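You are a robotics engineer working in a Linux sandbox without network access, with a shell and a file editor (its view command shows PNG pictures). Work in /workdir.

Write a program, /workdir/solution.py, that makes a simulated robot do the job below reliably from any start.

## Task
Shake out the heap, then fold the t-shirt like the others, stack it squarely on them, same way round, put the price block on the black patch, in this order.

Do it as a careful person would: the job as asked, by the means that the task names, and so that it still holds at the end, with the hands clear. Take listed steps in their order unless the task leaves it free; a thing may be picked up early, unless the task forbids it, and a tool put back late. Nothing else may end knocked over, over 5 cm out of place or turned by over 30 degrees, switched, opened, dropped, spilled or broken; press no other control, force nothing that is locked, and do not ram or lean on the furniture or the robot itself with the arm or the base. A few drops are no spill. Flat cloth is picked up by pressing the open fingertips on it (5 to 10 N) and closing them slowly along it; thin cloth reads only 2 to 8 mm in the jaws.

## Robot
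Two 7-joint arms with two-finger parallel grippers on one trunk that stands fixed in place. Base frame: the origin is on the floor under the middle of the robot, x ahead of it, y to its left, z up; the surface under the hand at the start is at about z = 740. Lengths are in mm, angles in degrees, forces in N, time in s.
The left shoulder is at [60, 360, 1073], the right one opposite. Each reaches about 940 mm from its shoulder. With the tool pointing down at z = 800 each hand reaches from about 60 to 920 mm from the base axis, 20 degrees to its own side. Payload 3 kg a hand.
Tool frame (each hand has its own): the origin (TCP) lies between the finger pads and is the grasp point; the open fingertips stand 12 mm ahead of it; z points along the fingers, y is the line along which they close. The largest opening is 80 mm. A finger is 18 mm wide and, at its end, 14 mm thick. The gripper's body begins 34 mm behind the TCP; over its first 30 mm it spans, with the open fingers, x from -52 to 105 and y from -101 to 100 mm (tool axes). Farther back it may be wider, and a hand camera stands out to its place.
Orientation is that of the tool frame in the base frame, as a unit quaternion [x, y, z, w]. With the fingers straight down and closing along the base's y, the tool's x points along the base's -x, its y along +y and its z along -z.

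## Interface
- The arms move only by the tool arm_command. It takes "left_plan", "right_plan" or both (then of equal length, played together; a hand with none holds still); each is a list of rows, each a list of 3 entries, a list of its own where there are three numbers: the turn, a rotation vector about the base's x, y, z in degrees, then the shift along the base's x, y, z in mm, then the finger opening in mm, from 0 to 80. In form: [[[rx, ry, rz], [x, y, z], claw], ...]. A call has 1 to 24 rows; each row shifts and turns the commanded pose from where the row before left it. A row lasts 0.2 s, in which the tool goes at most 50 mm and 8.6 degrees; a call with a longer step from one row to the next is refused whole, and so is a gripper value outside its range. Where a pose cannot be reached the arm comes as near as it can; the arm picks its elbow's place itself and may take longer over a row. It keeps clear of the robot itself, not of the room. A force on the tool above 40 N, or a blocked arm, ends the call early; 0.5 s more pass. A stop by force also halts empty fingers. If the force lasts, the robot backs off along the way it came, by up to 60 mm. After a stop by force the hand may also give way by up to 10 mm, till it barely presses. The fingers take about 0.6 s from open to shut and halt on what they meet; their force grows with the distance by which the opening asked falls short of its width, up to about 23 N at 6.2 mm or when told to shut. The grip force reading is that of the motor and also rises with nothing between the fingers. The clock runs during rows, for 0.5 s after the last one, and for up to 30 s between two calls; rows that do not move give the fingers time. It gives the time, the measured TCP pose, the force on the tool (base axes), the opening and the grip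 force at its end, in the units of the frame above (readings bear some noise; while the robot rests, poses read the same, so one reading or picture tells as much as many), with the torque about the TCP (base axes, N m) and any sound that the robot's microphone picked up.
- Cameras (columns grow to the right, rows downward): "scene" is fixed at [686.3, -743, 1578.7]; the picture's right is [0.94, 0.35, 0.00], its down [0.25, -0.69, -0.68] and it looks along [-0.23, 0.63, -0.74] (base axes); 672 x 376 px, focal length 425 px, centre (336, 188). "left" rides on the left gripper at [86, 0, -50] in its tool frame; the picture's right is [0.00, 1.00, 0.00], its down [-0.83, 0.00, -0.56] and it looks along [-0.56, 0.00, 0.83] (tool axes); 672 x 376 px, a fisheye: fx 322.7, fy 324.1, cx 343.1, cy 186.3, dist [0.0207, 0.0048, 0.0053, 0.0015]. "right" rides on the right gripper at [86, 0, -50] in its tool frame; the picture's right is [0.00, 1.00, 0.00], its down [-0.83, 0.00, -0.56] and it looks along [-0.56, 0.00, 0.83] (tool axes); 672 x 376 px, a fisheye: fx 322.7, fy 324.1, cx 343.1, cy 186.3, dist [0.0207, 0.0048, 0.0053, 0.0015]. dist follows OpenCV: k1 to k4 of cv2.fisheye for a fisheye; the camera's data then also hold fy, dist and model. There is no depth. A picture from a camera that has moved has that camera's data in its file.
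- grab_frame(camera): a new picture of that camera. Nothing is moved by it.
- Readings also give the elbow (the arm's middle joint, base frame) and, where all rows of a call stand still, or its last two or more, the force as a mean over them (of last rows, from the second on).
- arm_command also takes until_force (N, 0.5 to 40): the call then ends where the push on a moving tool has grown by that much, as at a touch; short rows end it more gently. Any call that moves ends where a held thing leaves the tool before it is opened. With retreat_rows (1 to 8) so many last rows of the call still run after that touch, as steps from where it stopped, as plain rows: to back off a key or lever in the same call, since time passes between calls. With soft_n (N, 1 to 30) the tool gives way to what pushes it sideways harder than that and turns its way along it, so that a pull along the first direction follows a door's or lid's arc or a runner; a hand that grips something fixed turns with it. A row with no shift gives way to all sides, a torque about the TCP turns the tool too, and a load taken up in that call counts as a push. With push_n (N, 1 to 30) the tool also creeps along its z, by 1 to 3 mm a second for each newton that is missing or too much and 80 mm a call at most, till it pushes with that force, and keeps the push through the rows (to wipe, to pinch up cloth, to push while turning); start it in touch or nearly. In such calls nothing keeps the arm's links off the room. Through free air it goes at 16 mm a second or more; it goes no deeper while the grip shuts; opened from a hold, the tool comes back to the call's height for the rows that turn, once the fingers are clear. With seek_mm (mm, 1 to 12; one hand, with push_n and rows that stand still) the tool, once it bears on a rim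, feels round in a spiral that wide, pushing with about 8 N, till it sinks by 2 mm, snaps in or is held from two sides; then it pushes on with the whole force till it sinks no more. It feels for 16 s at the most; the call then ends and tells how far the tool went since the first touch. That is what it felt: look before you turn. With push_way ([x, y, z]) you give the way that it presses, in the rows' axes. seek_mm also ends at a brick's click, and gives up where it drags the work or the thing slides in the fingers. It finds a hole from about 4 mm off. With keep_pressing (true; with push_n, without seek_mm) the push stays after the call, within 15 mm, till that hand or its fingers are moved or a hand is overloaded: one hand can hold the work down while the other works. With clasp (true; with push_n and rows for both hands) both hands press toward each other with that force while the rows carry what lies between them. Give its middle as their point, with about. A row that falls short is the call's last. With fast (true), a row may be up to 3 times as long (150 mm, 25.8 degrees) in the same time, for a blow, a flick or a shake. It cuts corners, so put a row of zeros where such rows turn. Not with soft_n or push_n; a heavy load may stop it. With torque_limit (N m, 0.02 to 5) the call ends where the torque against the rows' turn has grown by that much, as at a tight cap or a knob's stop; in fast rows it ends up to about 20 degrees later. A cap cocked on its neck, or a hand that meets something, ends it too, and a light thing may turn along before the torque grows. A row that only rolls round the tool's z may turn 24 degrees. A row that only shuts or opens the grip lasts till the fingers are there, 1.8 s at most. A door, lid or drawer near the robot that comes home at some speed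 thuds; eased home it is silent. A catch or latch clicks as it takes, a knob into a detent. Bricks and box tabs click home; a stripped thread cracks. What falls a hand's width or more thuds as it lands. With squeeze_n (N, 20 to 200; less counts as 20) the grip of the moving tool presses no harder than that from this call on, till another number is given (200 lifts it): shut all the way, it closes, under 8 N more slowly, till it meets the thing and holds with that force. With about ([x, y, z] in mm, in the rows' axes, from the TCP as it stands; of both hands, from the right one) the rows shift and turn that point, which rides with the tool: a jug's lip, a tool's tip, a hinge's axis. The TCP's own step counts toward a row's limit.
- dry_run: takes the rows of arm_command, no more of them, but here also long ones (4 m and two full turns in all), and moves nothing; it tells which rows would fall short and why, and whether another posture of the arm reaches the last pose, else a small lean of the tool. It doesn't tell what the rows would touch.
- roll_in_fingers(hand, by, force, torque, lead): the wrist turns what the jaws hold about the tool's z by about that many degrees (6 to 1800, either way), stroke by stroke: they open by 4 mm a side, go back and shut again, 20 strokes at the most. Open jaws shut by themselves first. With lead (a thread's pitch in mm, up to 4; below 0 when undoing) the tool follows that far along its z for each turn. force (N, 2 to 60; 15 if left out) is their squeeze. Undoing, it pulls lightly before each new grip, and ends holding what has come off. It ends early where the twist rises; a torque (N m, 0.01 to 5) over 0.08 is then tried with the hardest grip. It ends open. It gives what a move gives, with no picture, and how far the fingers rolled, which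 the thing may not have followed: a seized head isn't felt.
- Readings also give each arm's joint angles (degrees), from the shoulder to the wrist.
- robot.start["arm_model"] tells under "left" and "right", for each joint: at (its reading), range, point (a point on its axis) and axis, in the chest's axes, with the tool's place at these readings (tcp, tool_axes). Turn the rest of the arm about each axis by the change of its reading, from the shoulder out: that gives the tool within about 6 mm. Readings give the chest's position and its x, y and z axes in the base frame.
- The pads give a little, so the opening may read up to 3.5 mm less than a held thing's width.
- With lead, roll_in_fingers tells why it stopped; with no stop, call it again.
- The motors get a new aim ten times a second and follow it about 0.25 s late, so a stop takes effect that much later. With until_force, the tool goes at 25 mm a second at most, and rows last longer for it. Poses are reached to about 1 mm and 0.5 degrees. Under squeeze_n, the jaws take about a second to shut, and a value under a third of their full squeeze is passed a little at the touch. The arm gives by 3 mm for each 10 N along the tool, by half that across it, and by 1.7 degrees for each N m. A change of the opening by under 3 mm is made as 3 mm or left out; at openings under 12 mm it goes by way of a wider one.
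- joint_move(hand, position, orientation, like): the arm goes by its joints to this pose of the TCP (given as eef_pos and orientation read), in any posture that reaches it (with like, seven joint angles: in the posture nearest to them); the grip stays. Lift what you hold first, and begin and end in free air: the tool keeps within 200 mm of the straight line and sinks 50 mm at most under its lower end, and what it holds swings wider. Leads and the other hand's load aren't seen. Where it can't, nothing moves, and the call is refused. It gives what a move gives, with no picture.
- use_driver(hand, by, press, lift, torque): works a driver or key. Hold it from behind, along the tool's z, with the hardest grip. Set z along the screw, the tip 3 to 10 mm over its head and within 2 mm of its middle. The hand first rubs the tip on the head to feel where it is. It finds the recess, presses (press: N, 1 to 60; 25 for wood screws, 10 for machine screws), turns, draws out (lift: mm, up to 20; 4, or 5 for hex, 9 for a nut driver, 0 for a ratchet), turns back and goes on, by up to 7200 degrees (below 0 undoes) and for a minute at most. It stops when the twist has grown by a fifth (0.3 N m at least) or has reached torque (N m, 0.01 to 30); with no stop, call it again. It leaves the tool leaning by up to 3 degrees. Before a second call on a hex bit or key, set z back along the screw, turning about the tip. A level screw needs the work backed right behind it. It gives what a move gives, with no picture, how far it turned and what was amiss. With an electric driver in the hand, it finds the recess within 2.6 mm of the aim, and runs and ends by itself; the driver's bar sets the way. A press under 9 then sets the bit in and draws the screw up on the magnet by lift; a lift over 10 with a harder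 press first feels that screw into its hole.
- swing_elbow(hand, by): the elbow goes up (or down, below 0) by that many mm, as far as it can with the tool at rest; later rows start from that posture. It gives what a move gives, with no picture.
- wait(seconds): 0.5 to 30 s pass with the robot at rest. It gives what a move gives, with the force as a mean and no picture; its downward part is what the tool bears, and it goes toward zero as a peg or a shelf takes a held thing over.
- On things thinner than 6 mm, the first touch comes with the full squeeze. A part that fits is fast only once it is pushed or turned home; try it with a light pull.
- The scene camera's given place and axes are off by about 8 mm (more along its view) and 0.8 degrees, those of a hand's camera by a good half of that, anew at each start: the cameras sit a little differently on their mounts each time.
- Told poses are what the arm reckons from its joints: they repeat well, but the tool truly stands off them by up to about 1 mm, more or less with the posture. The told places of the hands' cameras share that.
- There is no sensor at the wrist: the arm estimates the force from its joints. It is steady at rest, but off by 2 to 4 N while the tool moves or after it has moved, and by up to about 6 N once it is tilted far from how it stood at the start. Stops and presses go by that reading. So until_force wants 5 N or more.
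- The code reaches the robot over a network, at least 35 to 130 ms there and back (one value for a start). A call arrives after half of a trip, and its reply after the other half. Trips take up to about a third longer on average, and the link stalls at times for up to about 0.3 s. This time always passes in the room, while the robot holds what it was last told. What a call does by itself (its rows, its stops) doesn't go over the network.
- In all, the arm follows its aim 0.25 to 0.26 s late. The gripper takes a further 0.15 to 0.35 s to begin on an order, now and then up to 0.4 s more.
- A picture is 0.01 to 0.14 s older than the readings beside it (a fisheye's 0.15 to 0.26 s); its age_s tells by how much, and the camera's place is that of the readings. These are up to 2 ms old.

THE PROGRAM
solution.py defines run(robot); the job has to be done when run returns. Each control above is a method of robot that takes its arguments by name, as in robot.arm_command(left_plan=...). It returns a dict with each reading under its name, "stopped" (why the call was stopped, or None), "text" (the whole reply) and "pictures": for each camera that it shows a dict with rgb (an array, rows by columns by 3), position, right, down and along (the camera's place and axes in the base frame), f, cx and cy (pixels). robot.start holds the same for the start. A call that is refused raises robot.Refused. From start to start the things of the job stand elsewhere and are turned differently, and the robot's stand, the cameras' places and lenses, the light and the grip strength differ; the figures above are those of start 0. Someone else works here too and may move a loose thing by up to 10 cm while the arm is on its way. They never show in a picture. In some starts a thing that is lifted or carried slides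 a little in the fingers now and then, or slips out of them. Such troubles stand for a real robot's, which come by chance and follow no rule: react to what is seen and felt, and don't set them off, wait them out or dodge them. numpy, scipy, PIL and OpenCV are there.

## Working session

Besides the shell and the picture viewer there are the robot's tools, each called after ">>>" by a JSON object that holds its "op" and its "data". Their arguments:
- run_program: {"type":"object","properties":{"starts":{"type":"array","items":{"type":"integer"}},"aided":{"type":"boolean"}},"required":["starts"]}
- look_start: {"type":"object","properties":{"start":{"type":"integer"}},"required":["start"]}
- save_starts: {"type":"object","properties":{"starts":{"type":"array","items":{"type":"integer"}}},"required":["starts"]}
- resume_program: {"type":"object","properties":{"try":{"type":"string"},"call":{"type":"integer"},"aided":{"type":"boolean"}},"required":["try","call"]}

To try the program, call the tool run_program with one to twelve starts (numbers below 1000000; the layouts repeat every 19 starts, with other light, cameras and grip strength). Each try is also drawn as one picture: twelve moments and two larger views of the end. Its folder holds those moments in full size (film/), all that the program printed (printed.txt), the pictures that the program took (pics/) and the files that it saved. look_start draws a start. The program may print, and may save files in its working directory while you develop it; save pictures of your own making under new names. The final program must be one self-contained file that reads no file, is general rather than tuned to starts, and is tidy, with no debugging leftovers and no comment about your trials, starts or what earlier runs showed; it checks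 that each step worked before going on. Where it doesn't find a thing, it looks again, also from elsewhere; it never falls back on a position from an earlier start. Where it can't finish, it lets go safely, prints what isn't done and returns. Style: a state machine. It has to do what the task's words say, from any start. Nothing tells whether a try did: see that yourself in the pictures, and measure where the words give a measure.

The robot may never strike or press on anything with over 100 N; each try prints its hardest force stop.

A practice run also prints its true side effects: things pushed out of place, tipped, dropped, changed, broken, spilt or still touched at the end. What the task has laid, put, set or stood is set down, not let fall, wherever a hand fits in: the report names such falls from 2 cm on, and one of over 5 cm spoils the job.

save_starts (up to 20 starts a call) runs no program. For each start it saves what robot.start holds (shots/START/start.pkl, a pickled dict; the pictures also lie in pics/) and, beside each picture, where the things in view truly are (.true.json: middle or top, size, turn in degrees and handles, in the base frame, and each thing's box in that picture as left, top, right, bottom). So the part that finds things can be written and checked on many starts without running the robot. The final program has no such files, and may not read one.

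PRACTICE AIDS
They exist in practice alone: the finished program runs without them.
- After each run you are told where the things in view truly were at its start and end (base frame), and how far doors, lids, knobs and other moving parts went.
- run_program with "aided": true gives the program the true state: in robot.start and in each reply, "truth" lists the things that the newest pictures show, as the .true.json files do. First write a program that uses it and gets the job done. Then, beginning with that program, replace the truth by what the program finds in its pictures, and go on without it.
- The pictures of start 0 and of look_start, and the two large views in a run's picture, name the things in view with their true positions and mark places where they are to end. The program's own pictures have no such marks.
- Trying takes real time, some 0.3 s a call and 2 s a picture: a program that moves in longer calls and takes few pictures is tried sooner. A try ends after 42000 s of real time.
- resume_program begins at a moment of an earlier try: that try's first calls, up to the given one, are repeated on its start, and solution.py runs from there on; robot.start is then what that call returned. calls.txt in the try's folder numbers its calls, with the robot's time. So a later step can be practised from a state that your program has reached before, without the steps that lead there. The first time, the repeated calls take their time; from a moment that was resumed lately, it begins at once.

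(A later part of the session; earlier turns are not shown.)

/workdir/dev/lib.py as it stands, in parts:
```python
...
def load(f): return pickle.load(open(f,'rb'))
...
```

```bash
cd /workdir && cat src/50_job.py
```

```text
# ---------------------------------------------------------------- the job

# The path of a fold, as (share of the way, share of the height).
ARC = ((.12, .48), (.3, .84), (.5, 1), (.7, .85), (.88, .5), (1, 0))


class Job:
    """A state machine: each state looks, acts, and returns the state that comes next."""

    def __init__(self, robot):
        self.arms = Arms(robot)
        self.layout = None      # the table, the board's home and the block
        self.board = None       # where the board stands now
        self.work = None        # where the shirt is spread
        self.shirt = None       # the shirt's middle, heading toward its hem
        self.grab = None        # the hand and the corner that shake_out begins with
        self.pile = None
        self.visits = {}

    def run(self, state=None):
        state = state or self.survey
        while state:
            self.visits[state.__name__] = self.visits.get(state.__name__, 0) + 1
            if self.visits[state.__name__] > 8:
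                raise Trouble('too many ' + state.__name__)
            state = state()

    # -------- looking

    def resting(self, hand):
        """A pose out of the way of the other hand."""
        angle = SIDE[hand] * np.clip(5 + SIDE[hand] * self.work.origin[1] / 9, 0, 35) if self.work else 0
        return Pose(at(SHOULDER[hand][:2] + way(angle) * 420, 1020), angle, UPRIGHT, 80)

    def bring(self, hand, pose):
        """Gather the moves that take a hand to a pose in free air, and the other one out of its way."""
        return self.arms.rise(HANDS, 880).to({hand: pose, OTHER[hand]: self.resting(OTHER[hand])})

    def look(self, target, height, hand=None):
        hand = hand or nearer_hand(target)
        self.bring(hand, looking(hand, target, height)).go()
        self.arms.raise_elbows()
        return self.arms.picture(hand)

    def cloth_in(self, picture, near, z=TABLE_Z + 4):
        view = TopView(picture, near, z)
        on_pile = TopView(picture, near, z).xy
        camera = picture.position
        on_pile = camera[:2] + (view.xy - camera[:2]) * (camera[2] - 780) / (camera[2] - z)
        return Cloth(view, self.board.moved(PILE_ON_BOARD).distance(FOLDED, on_pile) > 25)

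    def see_cloth(self, near, height=480, z=TABLE_Z + 4, hand=None):
        """The shirt near a place; if it is missing or cut off, look again from farther up."""
        for attempt in range(3):
            try:
                cloth = self.cloth_in(self.look(near, height + 50 * attempt, hand), near, z)
            except Trouble:
                near = self.work.origin
                continue
            if cloth.whole:
                return cloth
            near = cloth.centre
        raise Trouble('the shirt is not to be seen')

    def search(self, find, near, height, what):
        """Look for a thing at a place, then round it; once found, look straight at it."""
        for offset in ((0, 0), (120, 0), (0, 150), (0, -100), (200, 250)):
            place = near + offset
            found = find(self.look(place, height + (100 if any(offset) else 0), RIGHT), place)
            if found and (any(offset) or norm(found.origin - place) > 60):
                found = find(self.look(found.origin, height, RIGHT), found.origin)
            if found:
                return found
        raise Trouble(f'the {what} is not to be seen')

    def see_board(self):
        self.board = self.search(find_board, self.board.point(40), 380, 'board')
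        return self.board

    # -------- handling cloth

    def pinch(self, goals, z=752):
        """Press open fingertips on the cloth and shut them. goals are poses with level positions."""
        arms, low = self.arms, {}
        for hand, goal in goals.items():
            lean = reaching(hand, at(goal.position, z), goal.lean)
            drop = abs(lean @ way(goal.yaw + 90)) * (goal.opening / 2 + 6) + abs(lean @ way(goal.yaw)) * 6
            low[hand] = Pose(at(goal.position, z + math.radians(drop)), goal.yaw, lean, goal.opening)
        for above, pace in ((90, 45), (18, 36), (0, 5)):
            arms.to({hand: pose._replace(position=pose.position + (0, 0, above)) for hand, pose in low.items()}, pace)
        arms.grip(goals, 0).go()
        self.check_hold(goals)

    def check_hold(self, hands):
        if any(self.arms.width(hand) < .8 for hand in hands):
            raise Trouble('the cloth is not in the fingers')

    def pinch_edge(self, hand, point, inward, near_yaw=None, alone=True):
        yaw = jaw_yaw(inward, bearing(hand, point) - 20 * SIDE[hand] if near_yaw is None else near_yaw)
        if alone:
            self.bring(hand, Pose(at(point, 900), yaw, UPRIGHT, 36))
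        self.pinch({hand: Pose(point, yaw, inward * 3, 36)})

    def pinch_abreast(self, frame, inward, half_width, z, opening):
        """Pinch an edge at two places, left and right of a frame, with the jaws closing along it."""
        goals = {hand: Pose(frame[hand].origin, frame[hand].angle - 90 * SIDE[hand],
                            frame[hand].ahead * inward * 5 - frame[hand].left * SIDE[hand] * 5, opening) for hand in HANDS}
        self.arms.rise(HANDS, 900).to({hand: goal._replace(position=at(frame[hand].point(0, 70 * SIDE[hand]), 930))
                                       for hand, goal in goals.items()})
        self.pinch(goals, z)

    def turn_over(self, targets, z, rise):
        """Carry pinched cloth in an arc to level targets, tilting the fingers with it, and let it go there."""
        arms = self.arms
        starts = {hand: arms.aim[hand] for hand in targets}
        onward = {hand: unit(targets[hand] - starts[hand].position[:2]) for hand in targets}
        for share, height in ARC:
            arms.to({hand: Pose(start.position + share * (at(targets[hand], z) - start.position)
                                + (0, 0, height * rise * norm(targets[hand] - start.position[:2]) / 2),
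                                lean=start.lean * (1 - share) - onward[hand] * 18 * share)
                     for hand, start in starts.items()}, 35)
        arms.go()
        self.check_hold(targets)
        self.release(onward)

    def release(self, onward, comb=28, sink=0):
        """Open the fingers and comb the pinched edge flat with them, each along its level direction."""
        self.arms.grip(onward, 20)
        self.arms.to({hand: Pose(self.arms.position(hand) + at(d * comb, -sink), lean=UPRIGHT) for hand, d in onward.items()}, 14)
        self.arms.shift(onward, vec(0, 0, 70)).go()

    def crease(self, frame, stations, z):
        """Press both long edges of folded cloth flat; a station is (ahead, left edge, right edge)."""
        arms = self.arms

        def both(station, z, apart=66):
            ahead, left, right = station
            middle, half = (left + right) / 2, max((left - right) / 2 - 10, apart)
            return {hand: Pose(at(frame.point(ahead, middle + side * half), z), frame.angle - 90 * side, UPRIGHT, 30)
                    for hand, side in SIDE.items()}
        arms.rise(HANDS, 900).to(both(stations[0], 930, 150)).to(both(stations[0], 830))
        for station in stations:
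            arms.to(both(station, z + 35)).to(both(station, z + 14), 11).to(both(station, z), 7).grip(HANDS, 30).to(both(station, z + 35))
        arms.go()

    def shake_and_lay(self, length, end):
        """Stretch the cloth between the hands, shake it, and lay it by drawing it away from the robot."""
        arms, work = self.arms, self.work
        across = (arms.position(LEFT) - arms.position(RIGHT))[:2]
        turn = wrap(work.angle + 90 - heading(across))
        yaws = {hand: work.angle + SIDE[hand] * np.clip(SIDE[hand] * (arms.aim[hand].yaw + turn - work.angle), -90, 45) for hand in HANDS}

        def both(ahead, z):
            return {hand: Pose(at(work.point(ahead, SIDE[hand] * norm(across) / 2), z), yaws[hand], UPRIGHT) for hand in HANDS}
        top, start = TABLE_Z + length + 12, end - length - 30
        arms.rise(HANDS, 900).to(both(0, top + 50)).go()
        for _ in range(2):
            arms.to(both(0, top + 120), 140).grip(HANDS, 0).to(both(0, top + 40), 140).grip(HANDS, 0)
        arms.go(fast=True)
        for ahead, z in ((start, top + 10), (start + 50, top - 80), (end - 80, 800), (end - 25, 768), (end, 762)):
            arms.to(both(ahead, z))
        arms.go()
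        self.check_hold(HANDS)
        self.release({hand: work.ahead for hand in HANDS}, 35, 4)

    # -------- moving the board

    def slide_board(self, goal, left_is_free):
        """Push the board by an edge where the right hand can get behind it, or else drag it."""
        board, turn = self.board, wrap(goal.angle - self.board.angle)
        ahead, left = Frame(board.point(BOARD_MIDDLE), board.angle + turn / 2).local(goal.point(BOARD_MIDDLE))
        if ahead > 2 * abs(left):
            self.push_board(goal, lambda frame, clear: upright_on(frame, BOARD[0] - 11 - clear, 0, TABLE_Z + 17))
        elif abs(left) > abs(ahead) and pushable(board) and pushable(goal) and (left > 0 or left_is_free):
            side = np.sign(left)
            place = BOARD_MIDDLE + np.clip((400 * turn - side * BOARD[2] * ahead) / left, -60, 60)    # turns it as wanted
            self.push_board(goal, lambda frame, clear: Pose(at(frame.point(place, -side * (BOARD[2] + 11 + clear)), TABLE_Z + 17),
                                                            frame.angle - 90 * side, 18 * side * frame.left, 80))
        else:
            self.drag_board(goal, 15 if ahead > abs(left) else 21, -8 * np.sign(left))
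        log('SLIDE', board.origin, round(board.angle), '->', goal.origin, round(goal.angle))
        self.board = goal

    def push_board(self, goal, pushing):
        """pushing gives the hand's pose for a pose of the board and a clearance from its edge."""
        arms, poses = self.arms, between(self.board, goal)
        start = pushing(self.board, 20)
        self.bring(RIGHT, lifted(start, 140))
        arms.to({RIGHT: lifted(start, 18)}).to({RIGHT: start}, 5).to({RIGHT: pushing(self.board, 0)}, 7)
        for i in range(1, len(poses.angle)):
            arms.to({RIGHT: pushing(poses[i], 0)}, 15)
        arms.to({RIGHT: lifted(pushing(goal, 20), 5)}).to({RIGHT: lifted(pushing(goal, 30), 125)}).go()

    def drag_board(self, goal, force, aside):
        """Press both fingertips on the black patch and draw the board along."""
        arms = self.arms
        start, end = (upright_on(frame, PRESS_ON_BOARD, aside, BOARD_Z + 10)._replace(opening=66) for frame in (self.board, goal))
        self.bring(RIGHT, lifted(start, 135))
        arms.to({RIGHT: lifted(start, 22)}).to({RIGHT: lifted(start, 7)}, 5).to({RIGHT: start}, 2).go()
        arms.grip([RIGHT], 66).grip([RIGHT], 66).grip([RIGHT], 66).go(push_n=15)
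        arms.to({RIGHT: lifted(end, arms.position(RIGHT)[2] - start.position[2])}, 22).go(push_n=force)
        arms.to({RIGHT: lifted(end, 35)}).shift([RIGHT], at(-15 * goal.ahead, 90)).go()

    # -------- states

    def survey(self):
        arms, pictures = self.arms, []
        for x, lean in ((440, UPRIGHT), (400, vec(-25, 0))):
            arms.to({hand: Pose(vec(x, 250 * SIDE[hand], 1200), 0, lean, 80) for hand in HANDS}).go()
            pictures += [arms.picture(hand) for hand in HANDS]
        middle = vec(600, -150)
        boards, blocks = ([found for found in (find(picture, middle, 640) for picture in pictures[::-1]) if found]
                          for find in (find_board, find_block))
        self.board = boards[0] if boards else Frame(middle, 0)
        home = self.see_board()
        block = blocks[0] if blocks else self.search(find_block, home.point(0, 150), 300, 'price block')
        heaps = []
        for picture in pictures:
            try:
                heaps.append(self.cloth_in(picture, picture.position[:2] + (250, 0), 770))
            except Trouble:
                continue
        if not heaps:
            raise Trouble('the heap is not to be seen')
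        heap = max(heaps, key=lambda cloth: (cloth.whole, -norm(cloth.centre - cloth.view.picture.position[:2]))).centre
        edges = find_table(pictures, np.array([heap, home.origin, home.point(PILE_ON_BOARD), block.origin]))
        self.layout = Layout(edges, home, block)
        self.work = self.layout.work_frame()
        self.shirt = Frame(heap, self.work.angle)
        return self.choose_corner

    def choose_corner(self):
        """Pick a corner that sticks out of the heap, best that of a cuff."""
        cloth = self.see_cloth(self.shirt.origin, 380)
        cuffs = cloth.cuff_corners()

        def merit(corner):
            point, bluntness = corner
            is_cuff = any(norm(point - cuff) < 5 for cuff in cuffs)
            return norm(point - cloth.centre) - 200 * bluntness + 50 * is_cuff - 3 * max(0, span(nearer_hand(point), point) - 800)
        point = max(cloth.corners(), key=merit)[0] if cloth.corners() else cloth.tip(-self.work.ahead)
        self.grab = (LEFT if span(LEFT, point) < 830 else RIGHT), point, cloth.inward(point)
        return self.shake_out

    def shake_out(self):
        """Draw the shirt out by one corner, take its far end with the other hand, and shake it."""
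        arms, work, (hand, point, inward) = self.arms, self.work, self.grab
        other, side = OTHER[hand], SIDE[hand]
        self.pinch_edge(hand, point + inward * 8, inward)
        arms.to({hand: Pose(at(point * .8 + work.point(20, -130 * side) * .2, 980), lean=UPRIGHT)})
        for left, z in ((-100, 1230), (-150, 1190), (-70, 1080), (210, 830), (270, 790)):
            arms.to({hand: Pose(at(work.point(20, left * side), z), work.angle - 50 * side, UPRIGHT)})
        arms.to({other: looking(other, work.point(20, -130 * side), 350)}).go()
        self.check_hold([hand])
        cloth = self.cloth_in(arms.picture(other), work.origin)
        point = cloth.tip(-work.left * side)
        inward = cloth.inward(point)
        self.pinch_edge(other, point + inward * 8, inward, work.angle + 45 * side, alone=False)
        self.shake_and_lay(300, 160)
        return self.check_spread

    def check_spread(self):
        """Go on once the shirt lies open, face down, with its hem away from the robot."""
        work = self.work
        cloth = self.cloth = self.see_cloth(work.origin)
        self.shirt, overlap = cloth.fit_shirt()
        hem = cloth.hem()
        log('SPREAD', self.shirt.origin, round(self.shirt.angle), round(overlap, 3), hem and (hem[0].origin, round(hem[0].angle), round(hem[1])), 'print', cloth.print.sum() * 4, 'margin', round(self.layout.folding_margin(self.shirt)))
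        if hem is None or abs(wrap(hem[0].angle - work.angle, 180)) > 60:
            self.shirt = Frame(cloth.centre, work.angle)
            return self.choose_corner
        hem_far = hem[0].ahead @ work.ahead > 0
        if hem_far and cloth.print.sum() * cloth.view.step ** 2 > 1200:
            cuffs = {hand: cloth.tip(-SIDE[hand] * hem[0].left - .4 * hem[0].ahead) for hand in HANDS}
            hand = min(HANDS, key=lambda hand: span(hand, cuffs[hand]))
            self.grab = hand, cuffs[hand], cloth.inward(cuffs[hand])
            return self.shake_out
        if hem_far and overlap > .88 and self.layout.folding_margin(self.shirt) > -25:
            return self.fold_sleeves
        self.hem = hem
        return self.lay_flat

    def lay_flat(self):
        """Take the shirt by the corners of its hem, shake it and lay it flat."""
        (hem, width), work, goals = self.hem, self.work, {}
        for hand in HANDS:
            side = SIDE[hand] * np.sign(hem.left @ work.left)
            point, inward = hem.point(0, side * width / 2), unit(-hem.ahead - side * hem.left)
            goals[hand] = Pose(point + inward * 11, jaw_yaw(inward, work.angle - 30 * SIDE[hand]), inward * 3, 36)
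        self.arms.to({hand: goal._replace(position=at(goal.position + SIDE[hand] * 50 * work.left, 950)) for hand, goal in goals.items()})
        self.pinch(goals)
        self.shake_and_lay(370, 172)
        return self.check_spread

    def fold_sleeves(self):
        shirt, cloth = self.shirt, self.cloth
        ahead, left = shirt.local(cloth.points).T
        for hand in HANDS:
            side = SIDE[hand]
            point = cloth.points[np.argmax(np.where(ahead < 15, side * left - .3 * ahead, -1e3))]
            point = point + cloth.inward(point) * 10
            a, b = shirt.local(point)
            self.pinch_edge(hand, point, -side * shirt.left)
            self.turn_over({hand: shirt.point(a - 5, 2 * 94 * side - b)}, 767, .9)
        return self.fold_sides

    def fold_sides(self):
        """Bring in what is left of the sides near the hem."""
        shirt = self.shirt
        cloth = self.cloth = self.see_cloth(shirt.origin, 450, TABLE_Z + 7)
        ahead, left = shirt.local(cloth.points).T
        log('STRIP', [(a, int(left[np.abs(ahead - a) < 10].max(initial=-99)), int(left[np.abs(ahead - a) < 10].min(initial=99))) for a in range(-160, 200, 48)], round(ahead.min()), round(ahead.max()))
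        for side in (1, -1):
            index = np.argmax(np.where(ahead > 45, side * left + .2 * ahead, -1e3))
            if side * left[index] > 112:
                point = cloth.points[index] + cloth.inward(cloth.points[index]) * 10
                hand = nearer_hand(point)
                self.pinch_edge(hand, point, -side * shirt.left)
                self.turn_over({hand: shirt.point(ahead.max() - 14, 42 * side)}, 764, .75)
                return self.fold_sides
        return self.press_sides

    def press_sides(self):
        ahead, left = self.shirt.local(self.cloth.points).T
        rows = {a: left[np.abs(ahead - a) < 25] for a in ahead.max() - vec(300, 215, 125, 40)}
        self.crease(self.shirt, [(a, row.max(), row.min()) for a, row in rows.items()], 754)
        self.cloth = self.see_cloth(self.shirt.origin, 450, TABLE_Z + 7)
        return self.fold_half

    def fold_half(self):
        strip, length, _ = bounding_frame(self.cloth.points, self.shirt.angle)
        ahead, left = strip.local(self.cloth.points).T
        chest = left[np.abs(ahead + 100) < 40]
        middle, corners, targets = (chest.max() + chest.min()) / 2, {}, {}
        for hand, side in SIDE.items():
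            across = side * max((side * left[ahead > ahead.max() - 40]).max() - 13, 70)
            corners[hand] = strip.moved(ahead[np.abs(left - across) < 8].max() - 11, across)
        apart = abs(strip.local(corners[LEFT].origin)[1] - strip.local(corners[RIGHT].origin)[1])
        self.pinch_abreast(corners, -1, apart / 2, 753, 36)
        self.turn_over({hand: strip.point(ahead.min() + 50, middle + side * max(apart / 2 - 3, 72)) for hand, side in SIDE.items()}, 772, .85)
        self.shirt = strip.moved(ahead.min() + 100, middle)
        return self.check_packet

    def see_packet(self):
        cloth = self.see_cloth(self.shirt.origin, 350, TABLE_Z + 16, RIGHT)
        self.shirt, length, width = bounding_frame(cloth.points, self.shirt.angle)
        log('PACKET', self.shirt.origin, round(self.shirt.angle), round(length), round(width), 'fill', round(len(cloth.points) * 4 / length / width, 2))
        return cloth

    def check_packet(self):
        self.see_packet()
        self.layout.home = self.see_board()
        return self.fetch_board

    def fetch_board(self):
        """Slide the board, stop by stop, to where both hands reach the pile."""
        margin = self.layout.stacking_margin(self.board, self.shirt)
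        log('BOARD', self.board.origin, round(self.board.angle, 1), round(margin), round(gap(self.board, BOARD, self.shirt, FOLDED)), round(gap(self.board, BOARD, self.layout.block, BLOCK)))
        if margin > -3 * self.visits['fetch_board']:
            return self.stack
        self.slide_board(self.layout.toward_stand(self.board, self.shirt), False)
        self.see_board()
        return self.fetch_board

    def see_pile(self, z):
        centre = self.board.point(PILE_ON_BOARD)
        view = TopView(self.look(centre, 380, RIGHT), centre, z, 200)
        return Cloth(view, self.board.distance(BOARD, view.xy) < 25)

    def stack(self):
        """Lift the folded shirt by its fold with both hands, and draw it onto the pile from beyond."""
        arms = self.arms
        self.pile, length, width = bounding_frame(self.see_pile(PILE_Z - 12).points, self.board.angle)
        log('PILE', self.pile.origin, round(self.pile.angle, 1), round(length), round(width))
        cloth, packet, pile = self.see_packet(), self.shirt, self.pile
        ahead, left = packet.local(cloth.points).T
        near_fold = left[ahead > ahead.max() - 60]
        middle, half = (near_fold.max() + near_fold.min()) / 2, max(np.ptp(near_fold) / 2 - 15, 72)
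        self.pinch_abreast({hand: packet.moved(ahead[np.abs(left - middle - side * half) < 9].max() - 12, middle + side * half)
                            for hand, side in SIDE.items()}, -1, half, 755, 40)

        def both(frame, ahead, z, tilt=0):
            return {hand: Pose(at(frame.point(ahead, side * (half + 2)), z), frame.angle - 90 * side,
                               frame.ahead * tilt - frame.left * side * 5) for hand, side in SIDE.items()}
        fold = packet.moved(ahead.max() - 12, middle)
        for back, z in ((20, 830), (60, 895), (120, 945), (150, 1020)):
            arms.to(both(fold, -back, z), 30)
        arms.to(both(pile, 40, 1025, 15), 30).to(both(pile, 120, 1015, 30), 20).go()
        self.check_hold(HANDS)
        arms.robot.grab_frame(camera='scene')
        for ahead, z in ((120, 965), (60, 918), (0, 872), (-55, 832), (-90, 814)):
            arms.to(both(pile, ahead, z, 30), 20)
        arms.go()
        self.check_hold(HANDS)
        arms.robot.grab_frame(camera='scene')
        self.release({hand: -pile.ahead for hand in HANDS}, 15, -8)
        return self.check_stack

    def check_stack(self):
        cloth = self.see_pile(PILE_Z + 8)
        local = self.pile.local(cloth.points)
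        log('STACK', local.min(0), local.max(0))
        return self.return_board

    def return_board(self):
        home = self.layout.home
        board = self.see_board()
        log('HOME', home.local(board.point(BOARD_MIDDLE)) - (120, 0), round(board.angle - home.angle, 1))
        if norm(board.point(BOARD_MIDDLE) - home.point(BOARD_MIDDLE)) < 18 and abs(wrap(board.angle - home.angle)) < 10:
            return self.place_block
        self.slide_board(self.layout.route(board, home, None)[0], True)
        return self.return_board

    def place_block(self):
        arms, board = self.arms, self.board
        block = self.layout.block = self.search(find_block, self.layout.block.origin, 280, 'price block')
        yaw, spot = jaw_yaw(block.ahead, board.angle), board.point(-4)
        tilt = max(norm(reaching(RIGHT, at(point, 765), UPRIGHT)) for point in (block.origin, spot))
        arms.to({RIGHT: Pose(at(block.origin, 850), yaw, -tilt * way(yaw), 80)})
        arms.to({RIGHT: Pose(at(block.origin, 760), yaw, -tilt * way(yaw))}, 25).grip([RIGHT], 40).go()
        if not 44 < arms.width(RIGHT) < 54:
            arms.grip([RIGHT], 80).shift([RIGHT], vec(0, 0, 80)).go()
            return self.place_block
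        arms.shift([RIGHT], vec(0, 0, 30), 20)
        arms.to({RIGHT: Pose(at(spot, 790), board.angle, -tilt * board.ahead)}, 25).go()
        arms.shift([RIGHT], vec(0, 0, -20), 4).go(until_force=6)
        arms.grip([RIGHT], 72).shift([RIGHT], vec(0, 0, 90), 30).go()
        return self.check_block

    def check_block(self):
        block = self.layout.block = self.search(find_block, self.board.origin, 300, 'price block')
        log('BLOCK', self.board.local(block.origin))
        self.look(self.board.point(130), 350, RIGHT)
        self.arms.to({hand: self.resting(hand) for hand in HANDS}).go()
        return None


def run(robot):
    Job(robot).run()
```

```bash
cd /workdir && for f in dev/b.sh dev/res.sh dev/show.sh dev/hook.py dev/full.py dev/x4.py dev/zoom.py dev/mont.py dev/lib.py; do echo "=== $f"; cat $f; done; ls runs | tail -30; nproc
```

```text
=== dev/b.sh
#!/bin/bash
cd /workdir
if [ "$1" = final ]; then cat src/*.py > solution.py; else cat src/*.py dev/hook.py "$@" > solution.py; fi
python3 -m py_compile solution.py
=== dev/res.sh
#!/bin/bash
# dev/res.sh RUN_DIR CALL STATE [extra.py...] : build a solution that resumes
cd /workdir; d=$1; c=$(printf %03d $2); s=$3; shift 3
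python3 -c "print('RESUME=(%r,%r)'%('$s',open('runs/$d/job_${c}_$s.pkl','rb').read().hex()))" > /tmp/resume.py
dev/b.sh /tmp/resume.py "$@" dev/full.py
=== dev/show.sh
#!/bin/bash
# show.sh RUN [pattern] : key log lines
cd /workdir; for d in runs/$1*; do echo "--- $d"; grep -E "^(==|[A-Z]{4})|>>|Error|Trouble:|DRY${2:+|$2}" $d/log.txt | grep -v "approached as far\|changed by as much" | awk '/^==/{printf "%s(%s ", $2, $5; next}{print}' | cut -c1-${W:-260}; done
=== dev/hook.py

# ======== dev hook
import pickle, time, traceback, inspect
np.set_printoptions(precision=0, suppress=True, linewidth=200)
_FILE = inspect.currentframe().f_code.co_filename; _LOG = open('log.txt', 'w'); _T0 = time.time()
def log(*a): print(*a, file=_LOG, flush=True)
def _truth(r, name='green t-shirt'):
    t = r.get('truth') or []; t = t['things'] if isinstance(t, dict) else t
    return [x for x in t if x['name'] == name]
class Spy:
    def __init__(s, robot): s.r = robot; s.start = robot.start; s.Refused = robot.Refused; s.k = 0; s.n = 0; s.job = None
    def where(s): return '/'.join(f.function for f in inspect.stack(0)[2:9][::-1] if f.filename == _FILE and f.function not in ('g', 'go', 'run', 'call', 'main', 'picture', '<module>', '<listcomp>', '<lambda>'))
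    def __getattr__(s, name):
        def call(**kw):
            s.k += 1; r = getattr(s.r, name)(**kw)
            if name == 'dry_run':
                if 'every row' not in r['text']: log(f'#{s.k} DRY', s.where(), r['text'][:400])
            elif name == 'grab_frame':
                s.n += 1; c = kw['camera']; tag = f'{s.n:02d}_' + s.where().split('/')[0]
                pickle.dump({'pic': r['pictures'][c], 'truth': r.get('truth')}, open(f'v_{tag}.pkl', 'wb'))
                t = _truth(r); log(f'#{s.k} pic {tag} {c}', *([t[0]['top_z'], t[0]['lies_open'], np.array(t[0]['own_corners'] + [t[0]['neck']]).astype(int).tolist()] if t else []))
            else:
                log(f"#{s.k} [{time.time()-_T0:.0f}s {r['time_s']:.0f}] {s.where()}", *[f"|{h[0]} {np.round(r[h+'_eef_pos']).astype(int).tolist()} Fz{r[h+'_contact_force'][2]} w{r[h+'_width']} q{np.round(r[h+'_joint angles']).astype(int).tolist()} Ey{r[h+'_elbow'][1]:.0f}".replace(', ', ',') for h in HANDS if h + '_plan' in kw or name != 'arm_command'])
                for line in r['text'].split('\n'):
                    if line.strip() and not line.startswith(('left_', 'right_', 'chest', 'time_s', 'left joints', 'right joints', 'truth', 'stops so far')): log('      >>', line[:300])
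            return r
        return call
def run(robot):
    try: main(Spy(robot))
    except Exception as e: log(traceback.format_exc()); print('CRASH', repr(e)[:150])
=== dev/full.py

def _save(job, name):
    pickle.dump({k: (v.origin, v.angle) if isinstance(v, Frame) else v for k, v in dict(board=job.board, work=job.work, shirt=job.shirt, pile=job.pile, home=job.layout.home, block=job.layout.block, edges=job.layout.edges, yaws={h: job.arms.aim[h].yaw for h in HANDS}).items()}, open(name, 'wb'))
STOP = globals().get('STOP')
def _wrap(name):
    f = getattr(Job, name)
    def g(self):
        log(f'== {name} (after call {self.arms.robot.k})')
        if self.layout: _save(self, f'job_{self.arms.robot.k:03d}_{name}.pkl')
        if name == STOP: return None
        return f(self)
    g.__name__ = name; setattr(Job, name, g)
_names = list(vars(Job))
for _n in _names[_names.index('survey'):]:
    if not _n.startswith(('see_', '__')): _wrap(_n)
def main(robot):
    job = Job(robot); R = globals().get('RESUME')
    if R:
        d = pickle.loads(bytes.fromhex(R[1])); F = lambda k: d[k] and Frame(*d[k])
        job.board, job.work, job.shirt, job.pile = F('board'), F('work'), F('shirt'), F('pile'); job.layout = Layout(d['edges'], F('home'), F('block'))
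        job.arms.aim = {h: Pose(yaw=d['yaws'][h], opening=max(30, min(80, robot.start[h + '_width']))) for h in HANDS}; job.arms.take(robot.start)
    job.run(R and getattr(job, R[0]))
=== dev/x4.py
def _choose(self):
    self.shirt = self.work.moved(-95); self.layout.home = self.see_board()
    return self.fetch_board
def _stack(self): return self.return_board
Job.choose_corner = _choose; Job.stack = _stack
=== dev/zoom.py
#!/usr/bin/env python3
"""zoom.py out cols half z files... : top-down crop round the shirt (truth centre), with the pile's outline"""
import sys, pickle, os; sys.path.insert(0,'/workdir/dev')
from geo import *
out, cols, half, z = sys.argv[1], int(sys.argv[2]), int(sys.argv[3]), float(sys.argv[4]); ims=[]; N=min(400,1600//cols)
for f in sys.argv[5:]:
    d=pickle.load(open(f,'rb')); T=d['truth']; T=T['things'] if isinstance(T,dict) else T
    t=[x for x in T if x['name']=='green t-shirt'][0]; c=np.array(t['centre']); res=2*half/N
    X,Y=np.meshgrid(c[0]+half-np.arange(N)*res,c[1]+half-np.arange(N)*res,indexing='ij')
    u,v=project(d['pic'],np.dstack([X,Y,np.full(X.shape,z or c[2])]))
    im=cv2.remap(np.ascontiguousarray(d['pic']['rgb'][...,::-1]),u.astype('f4'),v.astype('f4'),cv2.INTER_CUBIC); im=np.clip(im*1.5,0,255).astype('u1')
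    for p in T:
        if p['name']=='folded green t-shirt' and p['centre'][2]>772:
            a=np.radians(p['yaw']); e=np.array([np.cos(a),np.sin(a)]); n=np.array([-e[1],e[0]])
            P=np.array([p['centre'][:2]+e*90*i+n*99.5*j for i,j in ((1,1),(1,-1),(-1,-1),(-1,1))]); cv2.polylines(im,[((c[:2]+half-P)/res)[:,::-1].astype('i4')],True,(0,0,255))
    cv2.putText(im,f.split('/')[-2][-8:]+' '+os.path.basename(f)[2:-4]+' '+str(int(t['top_z'])),(3,12),0,.42,(255,0,0),1); ims.append(im)
while len(ims)%cols: ims.append(np.zeros_like(ims[0]))
cv2.imwrite(out,np.vstack([np.hstack(ims[i:i+cols]) for i in range(0,len(ims),cols)]))
=== dev/mont.py
#!/usr/bin/env python3
"""mont.py out cols scale files..."""
import sys, cv2, numpy as np, os, pickle
out, cols, sc = sys.argv[1], int(sys.argv[2]), float(sys.argv[3])
ims = []
for f in sys.argv[4:]:
    im = pickle.load(open(f,'rb'))['pic']['rgb'][..., ::-1].copy() if f.endswith('.pkl') else cv2.imread(f)
    im = cv2.resize(im, None, fx=sc, fy=sc, interpolation=cv2.INTER_CUBIC if sc > 1 else cv2.INTER_AREA)
    cv2.putText(im, os.path.basename(f)[:-4], (4, 14), 0, 0.45, (0, 0, 255), 1); ims.append(im)
H = max(i.shape[0] for i in ims); W = max(i.shape[1] for i in ims)
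ims = [cv2.copyMakeBorder(i, 0, H - i.shape[0], 0, W - i.shape[1], 0) for i in ims]
while len(ims) % cols: ims.append(np.zeros_like(ims[0]))
cv2.imwrite(out, np.vstack([np.hstack(ims[i:i + cols]) for i in range(0, len(ims), cols)]))
=== dev/lib.py
import sys, glob, pickle, time
exec(''.join(open(f).read() for f in sorted(glob.glob('/workdir/src/[1-3]*.py'))))
np.set_printoptions(precision=0, suppress=True, linewidth=200)
def load(f): return pickle.load(open(f,'rb'))
def T(d,n):
    t=d['truth']; t=t['things'] if isinstance(t,dict) else t
    return [x for x in t if x['name']==n]
024_start35
024_start36
024_start37
025_start25
026_start25
027_start0
027_start2
027_start3
027_start8
028_start3
029_start0
030_start0
031_start0
031_start2
031_start3
031_start8
032_start0
032_start2
032_start3
033_start0
034_start1
034_start12
034_start16
034_start18
034_start2
034_start3
034_start6
034_start8
035_start0
036_start0
2
```

```bash
cd /workdir && ls runs/036_start0 runs/035_start0 runs/027_start2 && W=330 dev/show.sh 036 "pic" | head -60
```

```text
runs/027_start2:
calls.txt
film
film.png
job_011_choose_corner.pkl
job_014_shake_out.pkl
job_031_check_spread.pkl
job_034_lay_flat.pkl
job_044_check_spread.pkl
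job_047_fold_sleeves.pkl
job_059_fold_sides.pkl
job_068_fold_sides.pkl
job_071_fold_half.pkl
job_077_fetch_board.pkl
log.txt
pics
printed.txt
solution.py
v_01_survey.pkl
v_02_survey.pkl
v_03_survey.pkl
v_04_survey.pkl
v_05_survey.pkl
v_06_choose_corner.pkl
v_07_shake_out.pkl
v_08_check_spread.pkl
v_09_check_spread.pkl
v_10_fold_sides.pkl
v_11_fold_sides.pkl
v_12_fetch_board.pkl
v_13_fetch_board.pkl

runs/035_start0:
calls.txt
film
film.png
job_000_check_packet.pkl
job_006_fetch_board.pkl
job_016_fetch_board.pkl
job_016_stack.pkl
job_034_check_stack.pkl
job_038_return_board.pkl
log.txt
pics
printed.txt
solution.py
v_01_check_packet.pkl
v_02_check_packet.pkl
v_03_fetch_board.pkl
v_04_fetch_board.pkl
v_05_stack.pkl
v_06_stack.pkl
v_07_stack.pkl
v_08_stack.pkl
v_09_check_stack.pkl
v_10_return_board.pkl

runs/036_start0:
calls.txt
film
film.png
job_000_check_spread.pkl
job_003_lay_flat.pkl
job_013_check_spread.pkl
job_016_fold_sleeves.pkl
job_028_fold_sides.pkl
job_037_fold_sides.pkl
job_046_fold_sides.pkl
job_049_press_sides.pkl
job_057_fold_half.pkl
log.txt
pics
printed.txt
solution.py
v_01_check_spread.pkl
v_02_check_spread.pkl
v_03_fold_sides.pkl
v_04_fold_sides.pkl
v_05_fold_sides.pkl
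v_06_press_sides.pkl
--- runs/036_start0
check_spread(0) #3 pic 01_check_spread right 767.0 0.73 [[493, 113, 742], [506, -164, 751], [762, -219, 759], [769, 190, 749], [694, -26, 748]]
SPREAD [678. -18.] -176 0.753 (array([501., -26.]), -177, 280) print 840 margin 61
lay_flat(3) check_spread(13) #16 pic 02_check_spread right 770.0 0.9 [[794, 107, 763], [816, -137, 766], [548, -228, 741], [525, 191, 756], [452, -30, 742]]
SPREAD [636. -20.] 2 0.918 (array([824.,  -7.]), 8, 264) print 0 margin 8
fold_sleeves(16) fold_sides(28) #31 pic 03_fold_sides right 772.0 0.58 [[785, 114, 752], [795, -138, 761], [539, -7, 758], [530, -62, 752], [454, -32, 742]]
STRIP [(-160, 86, -95), (-112, 87, -94), (-64, 86, -92), (-16, 88, -91), (32, 87, -93), (80, 109, -96), (128, 136, -131), (176, 41, -124)] -191 171
fold_sides(37) #40 pic 04_fold_sides right 776.0 0.57 [[811, -19, 749], [806, -151, 752], [549, -6, 758], [535, -59, 752], [460, -23, 742]]
STRIP [(-160, 90, -87), (-112, 93, -89), (-64, 90, -90), (-16, 84, -95), (32, 83, -97), (80, 76, -102), (128, 66, -133), (176, 57, -140)] -183 204
fold_sides(46) #49 pic 05_fold_sides right 775.0 0.54 [[822, 23, 746], [841, -22, 765], [563, -14, 758], [557, -68, 752], [477, -46, 742]]
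STRIP [(-160, 70, -77), (-112, 78, -107), (-64, 82, -100), (-16, 86, -93), (32, 91, -87), (80, 92, -82), (128, 94, -71), (176, 93, -62)] -171 229
press_sides(49) #57 pic 06_press_sides right 774.0 0.56 [[816, 23, 747], [837, -25, 766], [565, -15, 758], [557, -68, 752], [478, -45, 742]]
fold_half(57) <run_path>.Trouble: the cloth is not in the fingers
```

```bash
cd /workdir && python3 dev/zoom.py /tmp/z.png 4 260 748 runs/036_start0/v_02* runs/036_start0/v_03* runs/036_start0/v_04* runs/036_start0/v_05* runs/027_start2/v_09* runs/027_start2/v_10* runs/027_start2/v_11* runs/027_start2/v_12* 2>&1 | tail -3; python3 dev/mont.py /tmp/m.png 2 1.0 runs/035_start0/v_06* runs/035_start0/v_07* runs/035_start0/v_08* runs/035_start0/v_09*
```

```text
(no output)
```

View /tmp/z.png

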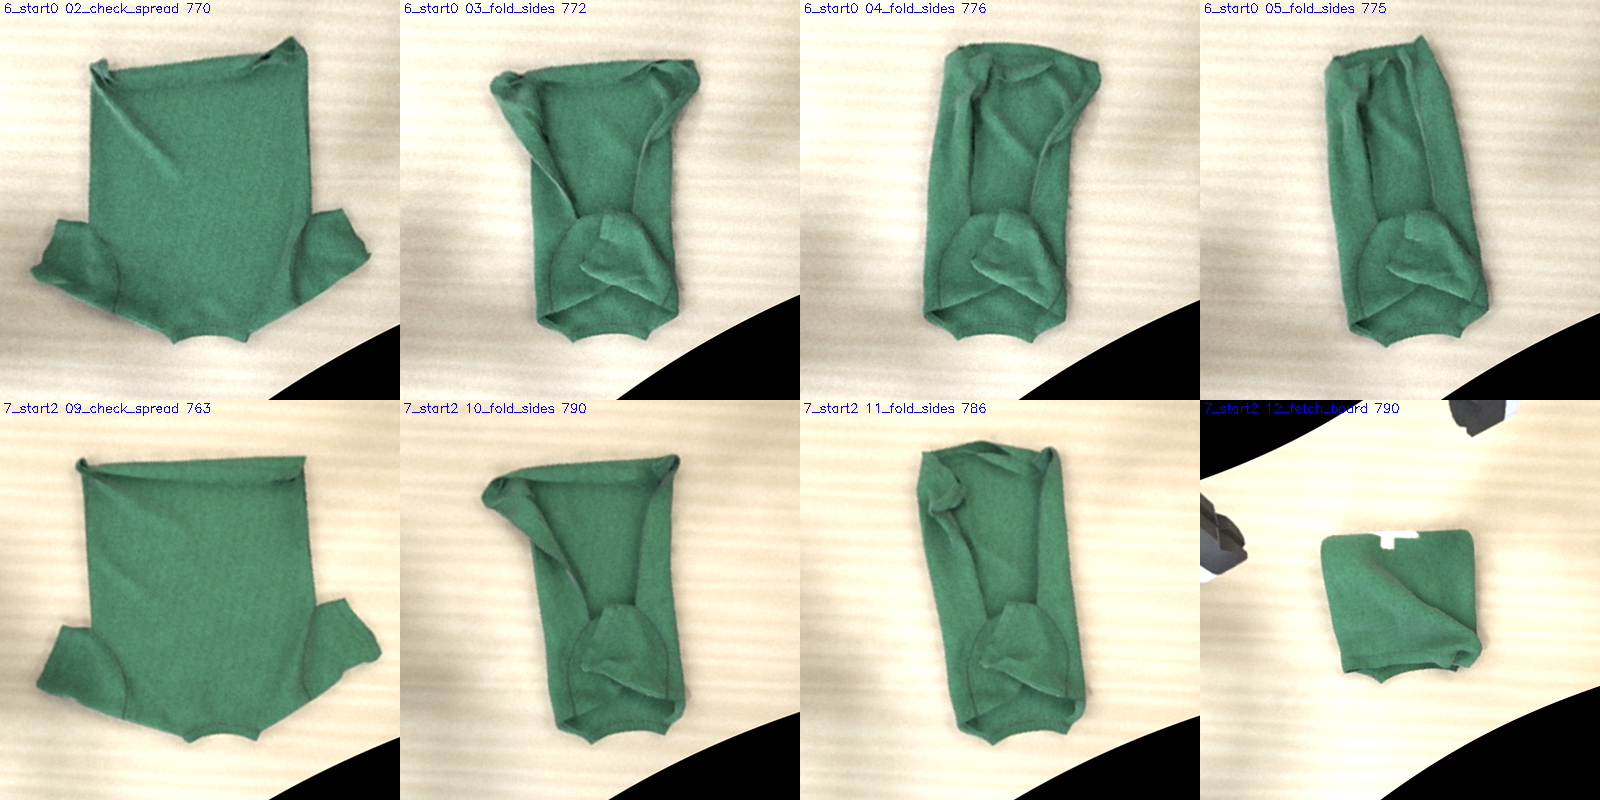

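View /tmp/m.png

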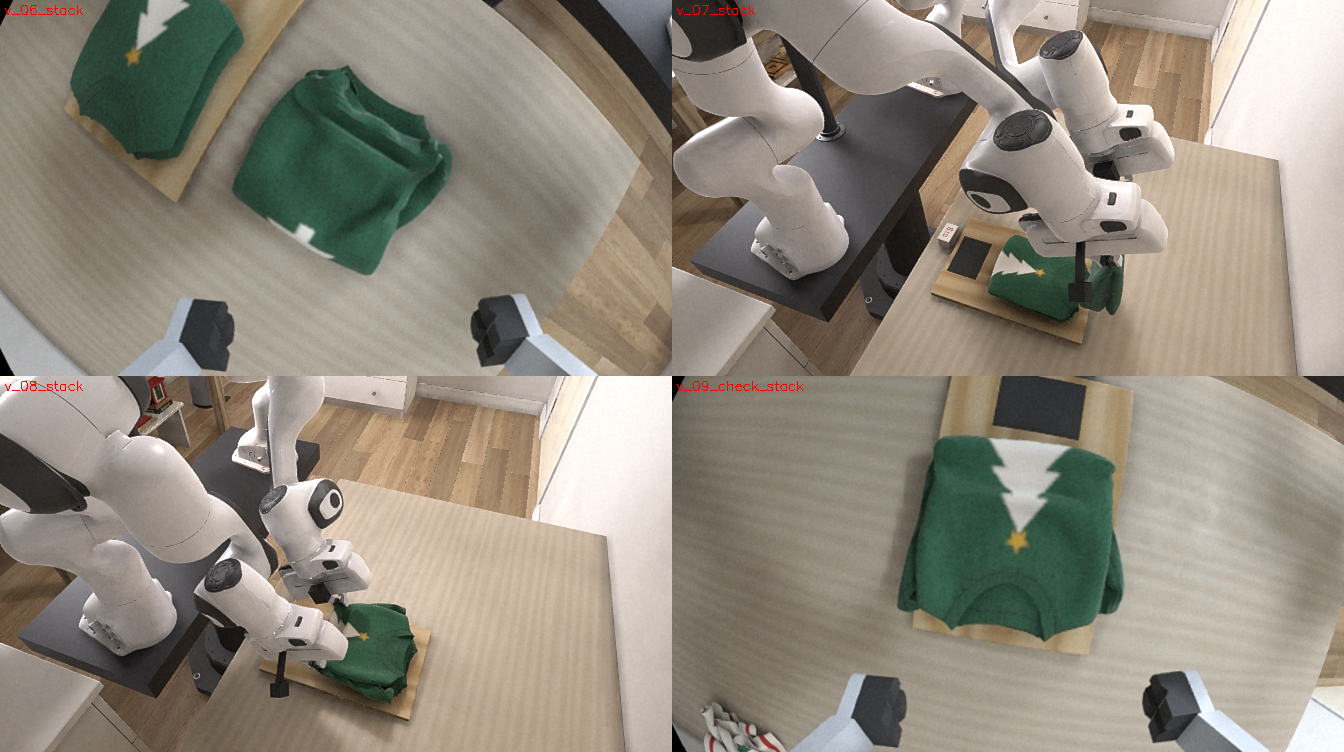

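```bash
cd /workdir && ls runs/027_start8/v_* | tr '\n' ' ' | sed 's#runs/027_start8/##g'; W=200 dev/show.sh 027_start8 | head -40; python3 dev/zoom.py /tmp/z.png 5 330 748 $(ls runs/027_start8/v_* | tail -n +6 | head -20)
```

```text
v_01_survey.pkl v_02_survey.pkl v_03_survey.pkl v_04_survey.pkl v_05_survey.pkl v_06_choose_corner.pkl v_07_shake_out.pkl v_08_check_spread.pkl v_09_check_spread.pkl v_10_choose_corner.pkl v_11_choose_corner.pkl v_12_shake_out.pkl v_13_check_spread.pkl v_14_check_spread.pkl v_15_check_spread.pkl v_16_check_spread.pkl v_17_shake_out.pkl v_18_check_spread.pkl v_19_check_spread.pkl v_20_choose_corner.pkl v_21_choose_corner.pkl v_22_choose_corner.pkl v_23_shake_out.pkl v_24_check_spread.pkl v_25_check_spread.pkl v_26_choose_corner.pkl v_27_shake_out.pkl --- runs/027_start8
survey(0) choose_corner(11) shake_out(14) check_spread(33) SPREAD [665. 186.] -123 0.572 None print 0 margin 78
choose_corner(39) shake_out(45) check_spread(62) SPREAD [637. 181.] 70 0.651 (array([508., 207.]), -196, 273) print 0 margin -174
lay_flat(68) check_spread(78) SPREAD [651. 204.] -29 0.858 (array([782., 131.]), -27, 289) print 3556 margin 4
shake_out(84) check_spread(101) SPREAD [655. 191.] 71 0.63 None print 0 margin -194
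choose_corner(107) shake_out(116) check_spread(133) SPREAD [665. 161.] 80 0.587 None print 0 margin -181
choose_corner(139) shake_out(142)       >> the left wrist leant on something, up to 58 N
      >> stopped in row 2 (left hand): the force on the tool passed its limit at 70 N (the readings are from after the stop); the commanded pose is now the measured one
<run_path>.Trouble: stopped in row 2 (left hand): the force on the tool passed its limit at 70 N (the readings are from after the stop); the commanded pose is now the measured one
```

View /tmp/z.png

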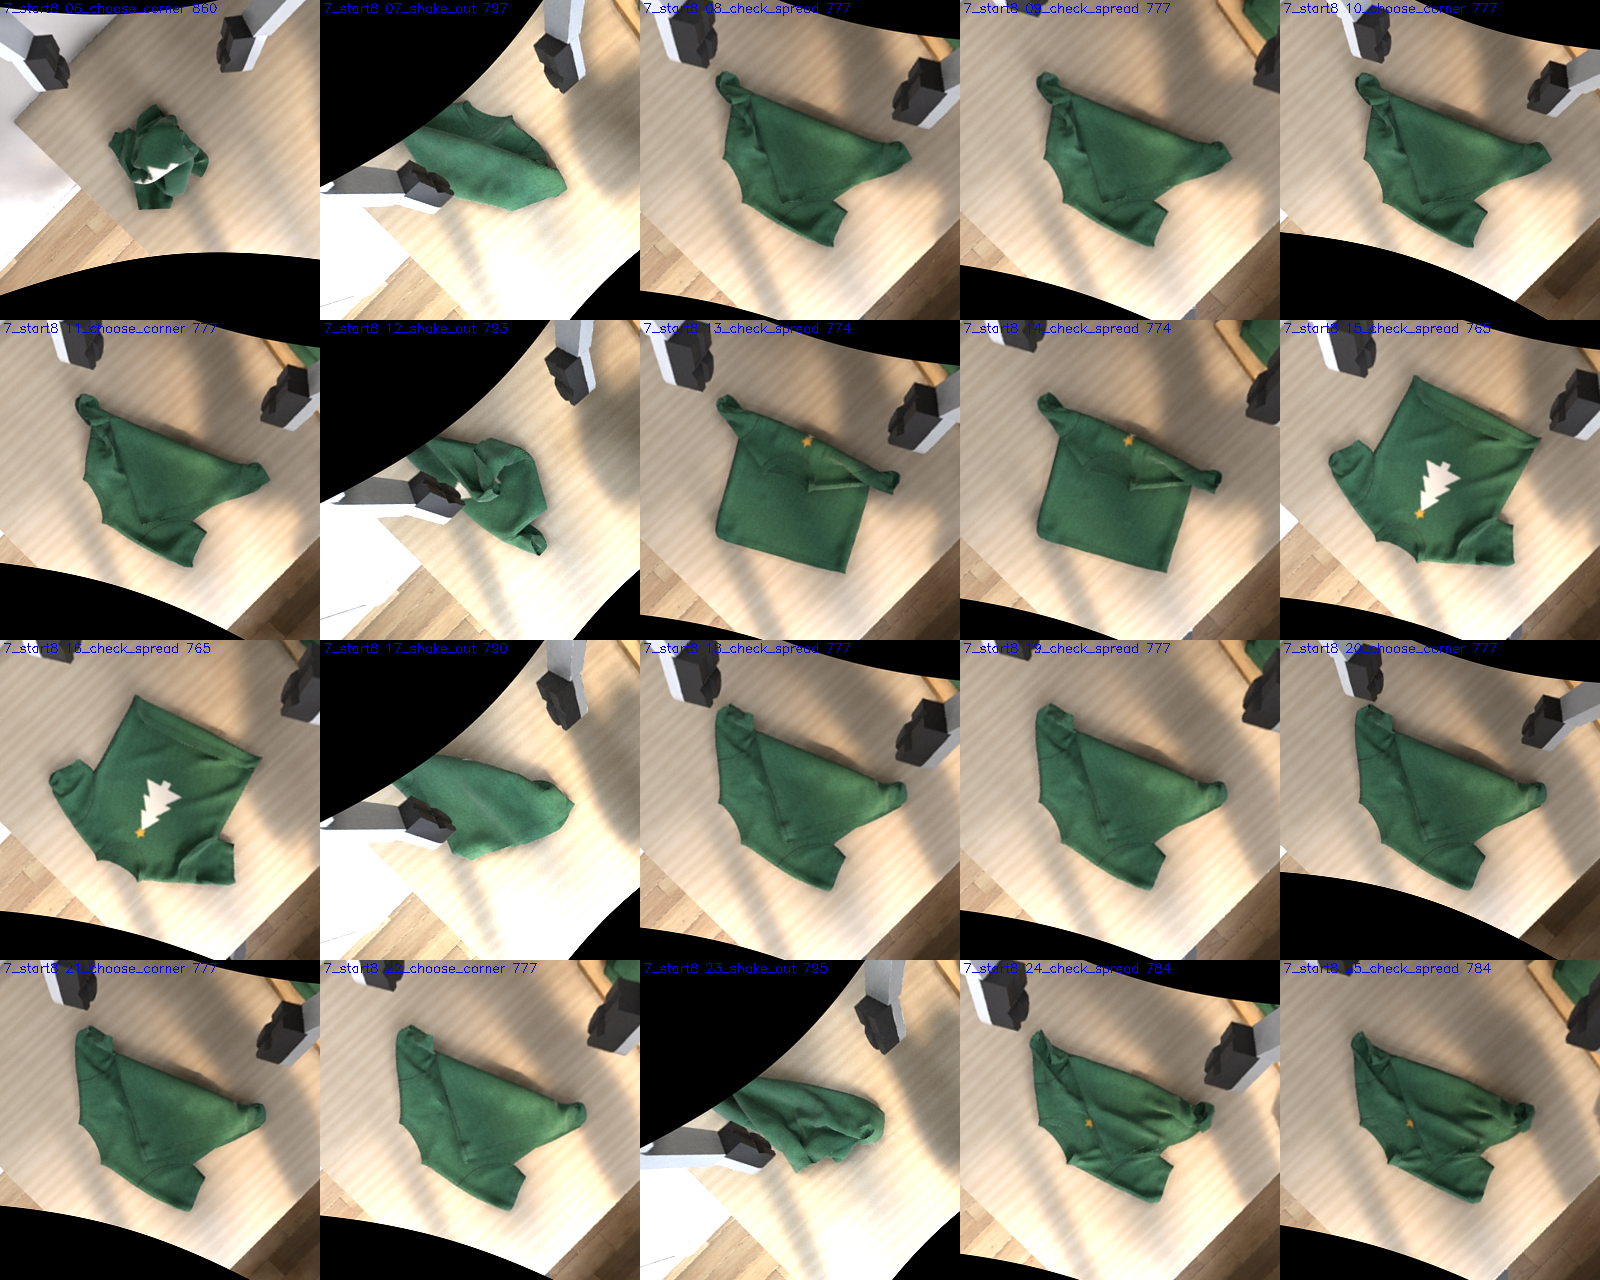

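```bash
cd /workdir && python3 - <<'E'
exec(open('dev/lib.py').read())
d=load('runs/035_start0/v_09_check_stack.pkl')
t=d['truth']; t=t['things'] if isinstance(t,dict) else t
for x in t:
    if 'shirt' in x['name'] or 'block' in x['name'] or 'board' in x['name']: print({k:v for k,v in x.items() if k!='box'})
L=load('dev/layouts.pkl'); print(type(L['19']), L['19'] if not isinstance(L['19'],dict) else L['19'].keys())
E
```

```text
{'name': 'green t-shirt', 'centre': [562.0, -275.0, 803.0], 'corners': [[479.0, -196.0, 810.0], [485.0, -362.0, 806.0], [658.0, -384.0, 798.0], [627.0, -144.0, 770.0]], 'top_z': 828.0, 'own_corners': [[632.0, -151.0, 778.0], [659.0, -369.0, 809.0], [579.0, -256.0, 802.0], [598.0, -302.0, 806.0]], 'lies_open': 0.32, 'neck': [658.0, -276.0, 800.0]}
{'name': 'price block', 'centre': [343.0, -235.0, 755.0], 'size': [50.0, 30.0, 30.0], 'yaw': -92.0, 'tilt': 0, 'foot_top_z': [740.0, 770.0]}
{'name': 'folded green t-shirt', 'centre': [578.0, -274.0, 782.0], 'size': [180.0, 199.0, 20.0], 'yaw': -89.0, 'tilt': 0, 'foot_top_z': [772.0, 793.0]}
{'name': 'folded green t-shirt', 'centre': [585.0, -269.0, 762.0], 'size': [180.0, 199.0, 20.0], 'yaw': -91.0, 'tilt': 0, 'foot_top_z': [749.0, 774.0]}
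{'name': 'pine display board', 'centre': [534.0, -270.0, 747.0], 'size': [220.0, 330.0, 14.0], 'yaw': -90.0, 'tilt': 0, 'foot_top_z': [740.0, 754.0]}
<class 'tuple'> ([(array([1., 0.]), np.float64(1088.3218138312009)), (array([-1., -0.]), np.float64(-288.321813831201)), (array([-0.,  1.]), np.float64(304.7220281802969)), (array([ 0., -1.]), np.float64(999.2779718197031))], array([ 413., -412.]), 0.0, array([ 343., -235.]), -92.0, [748.0, 158.0, 775.0])
```

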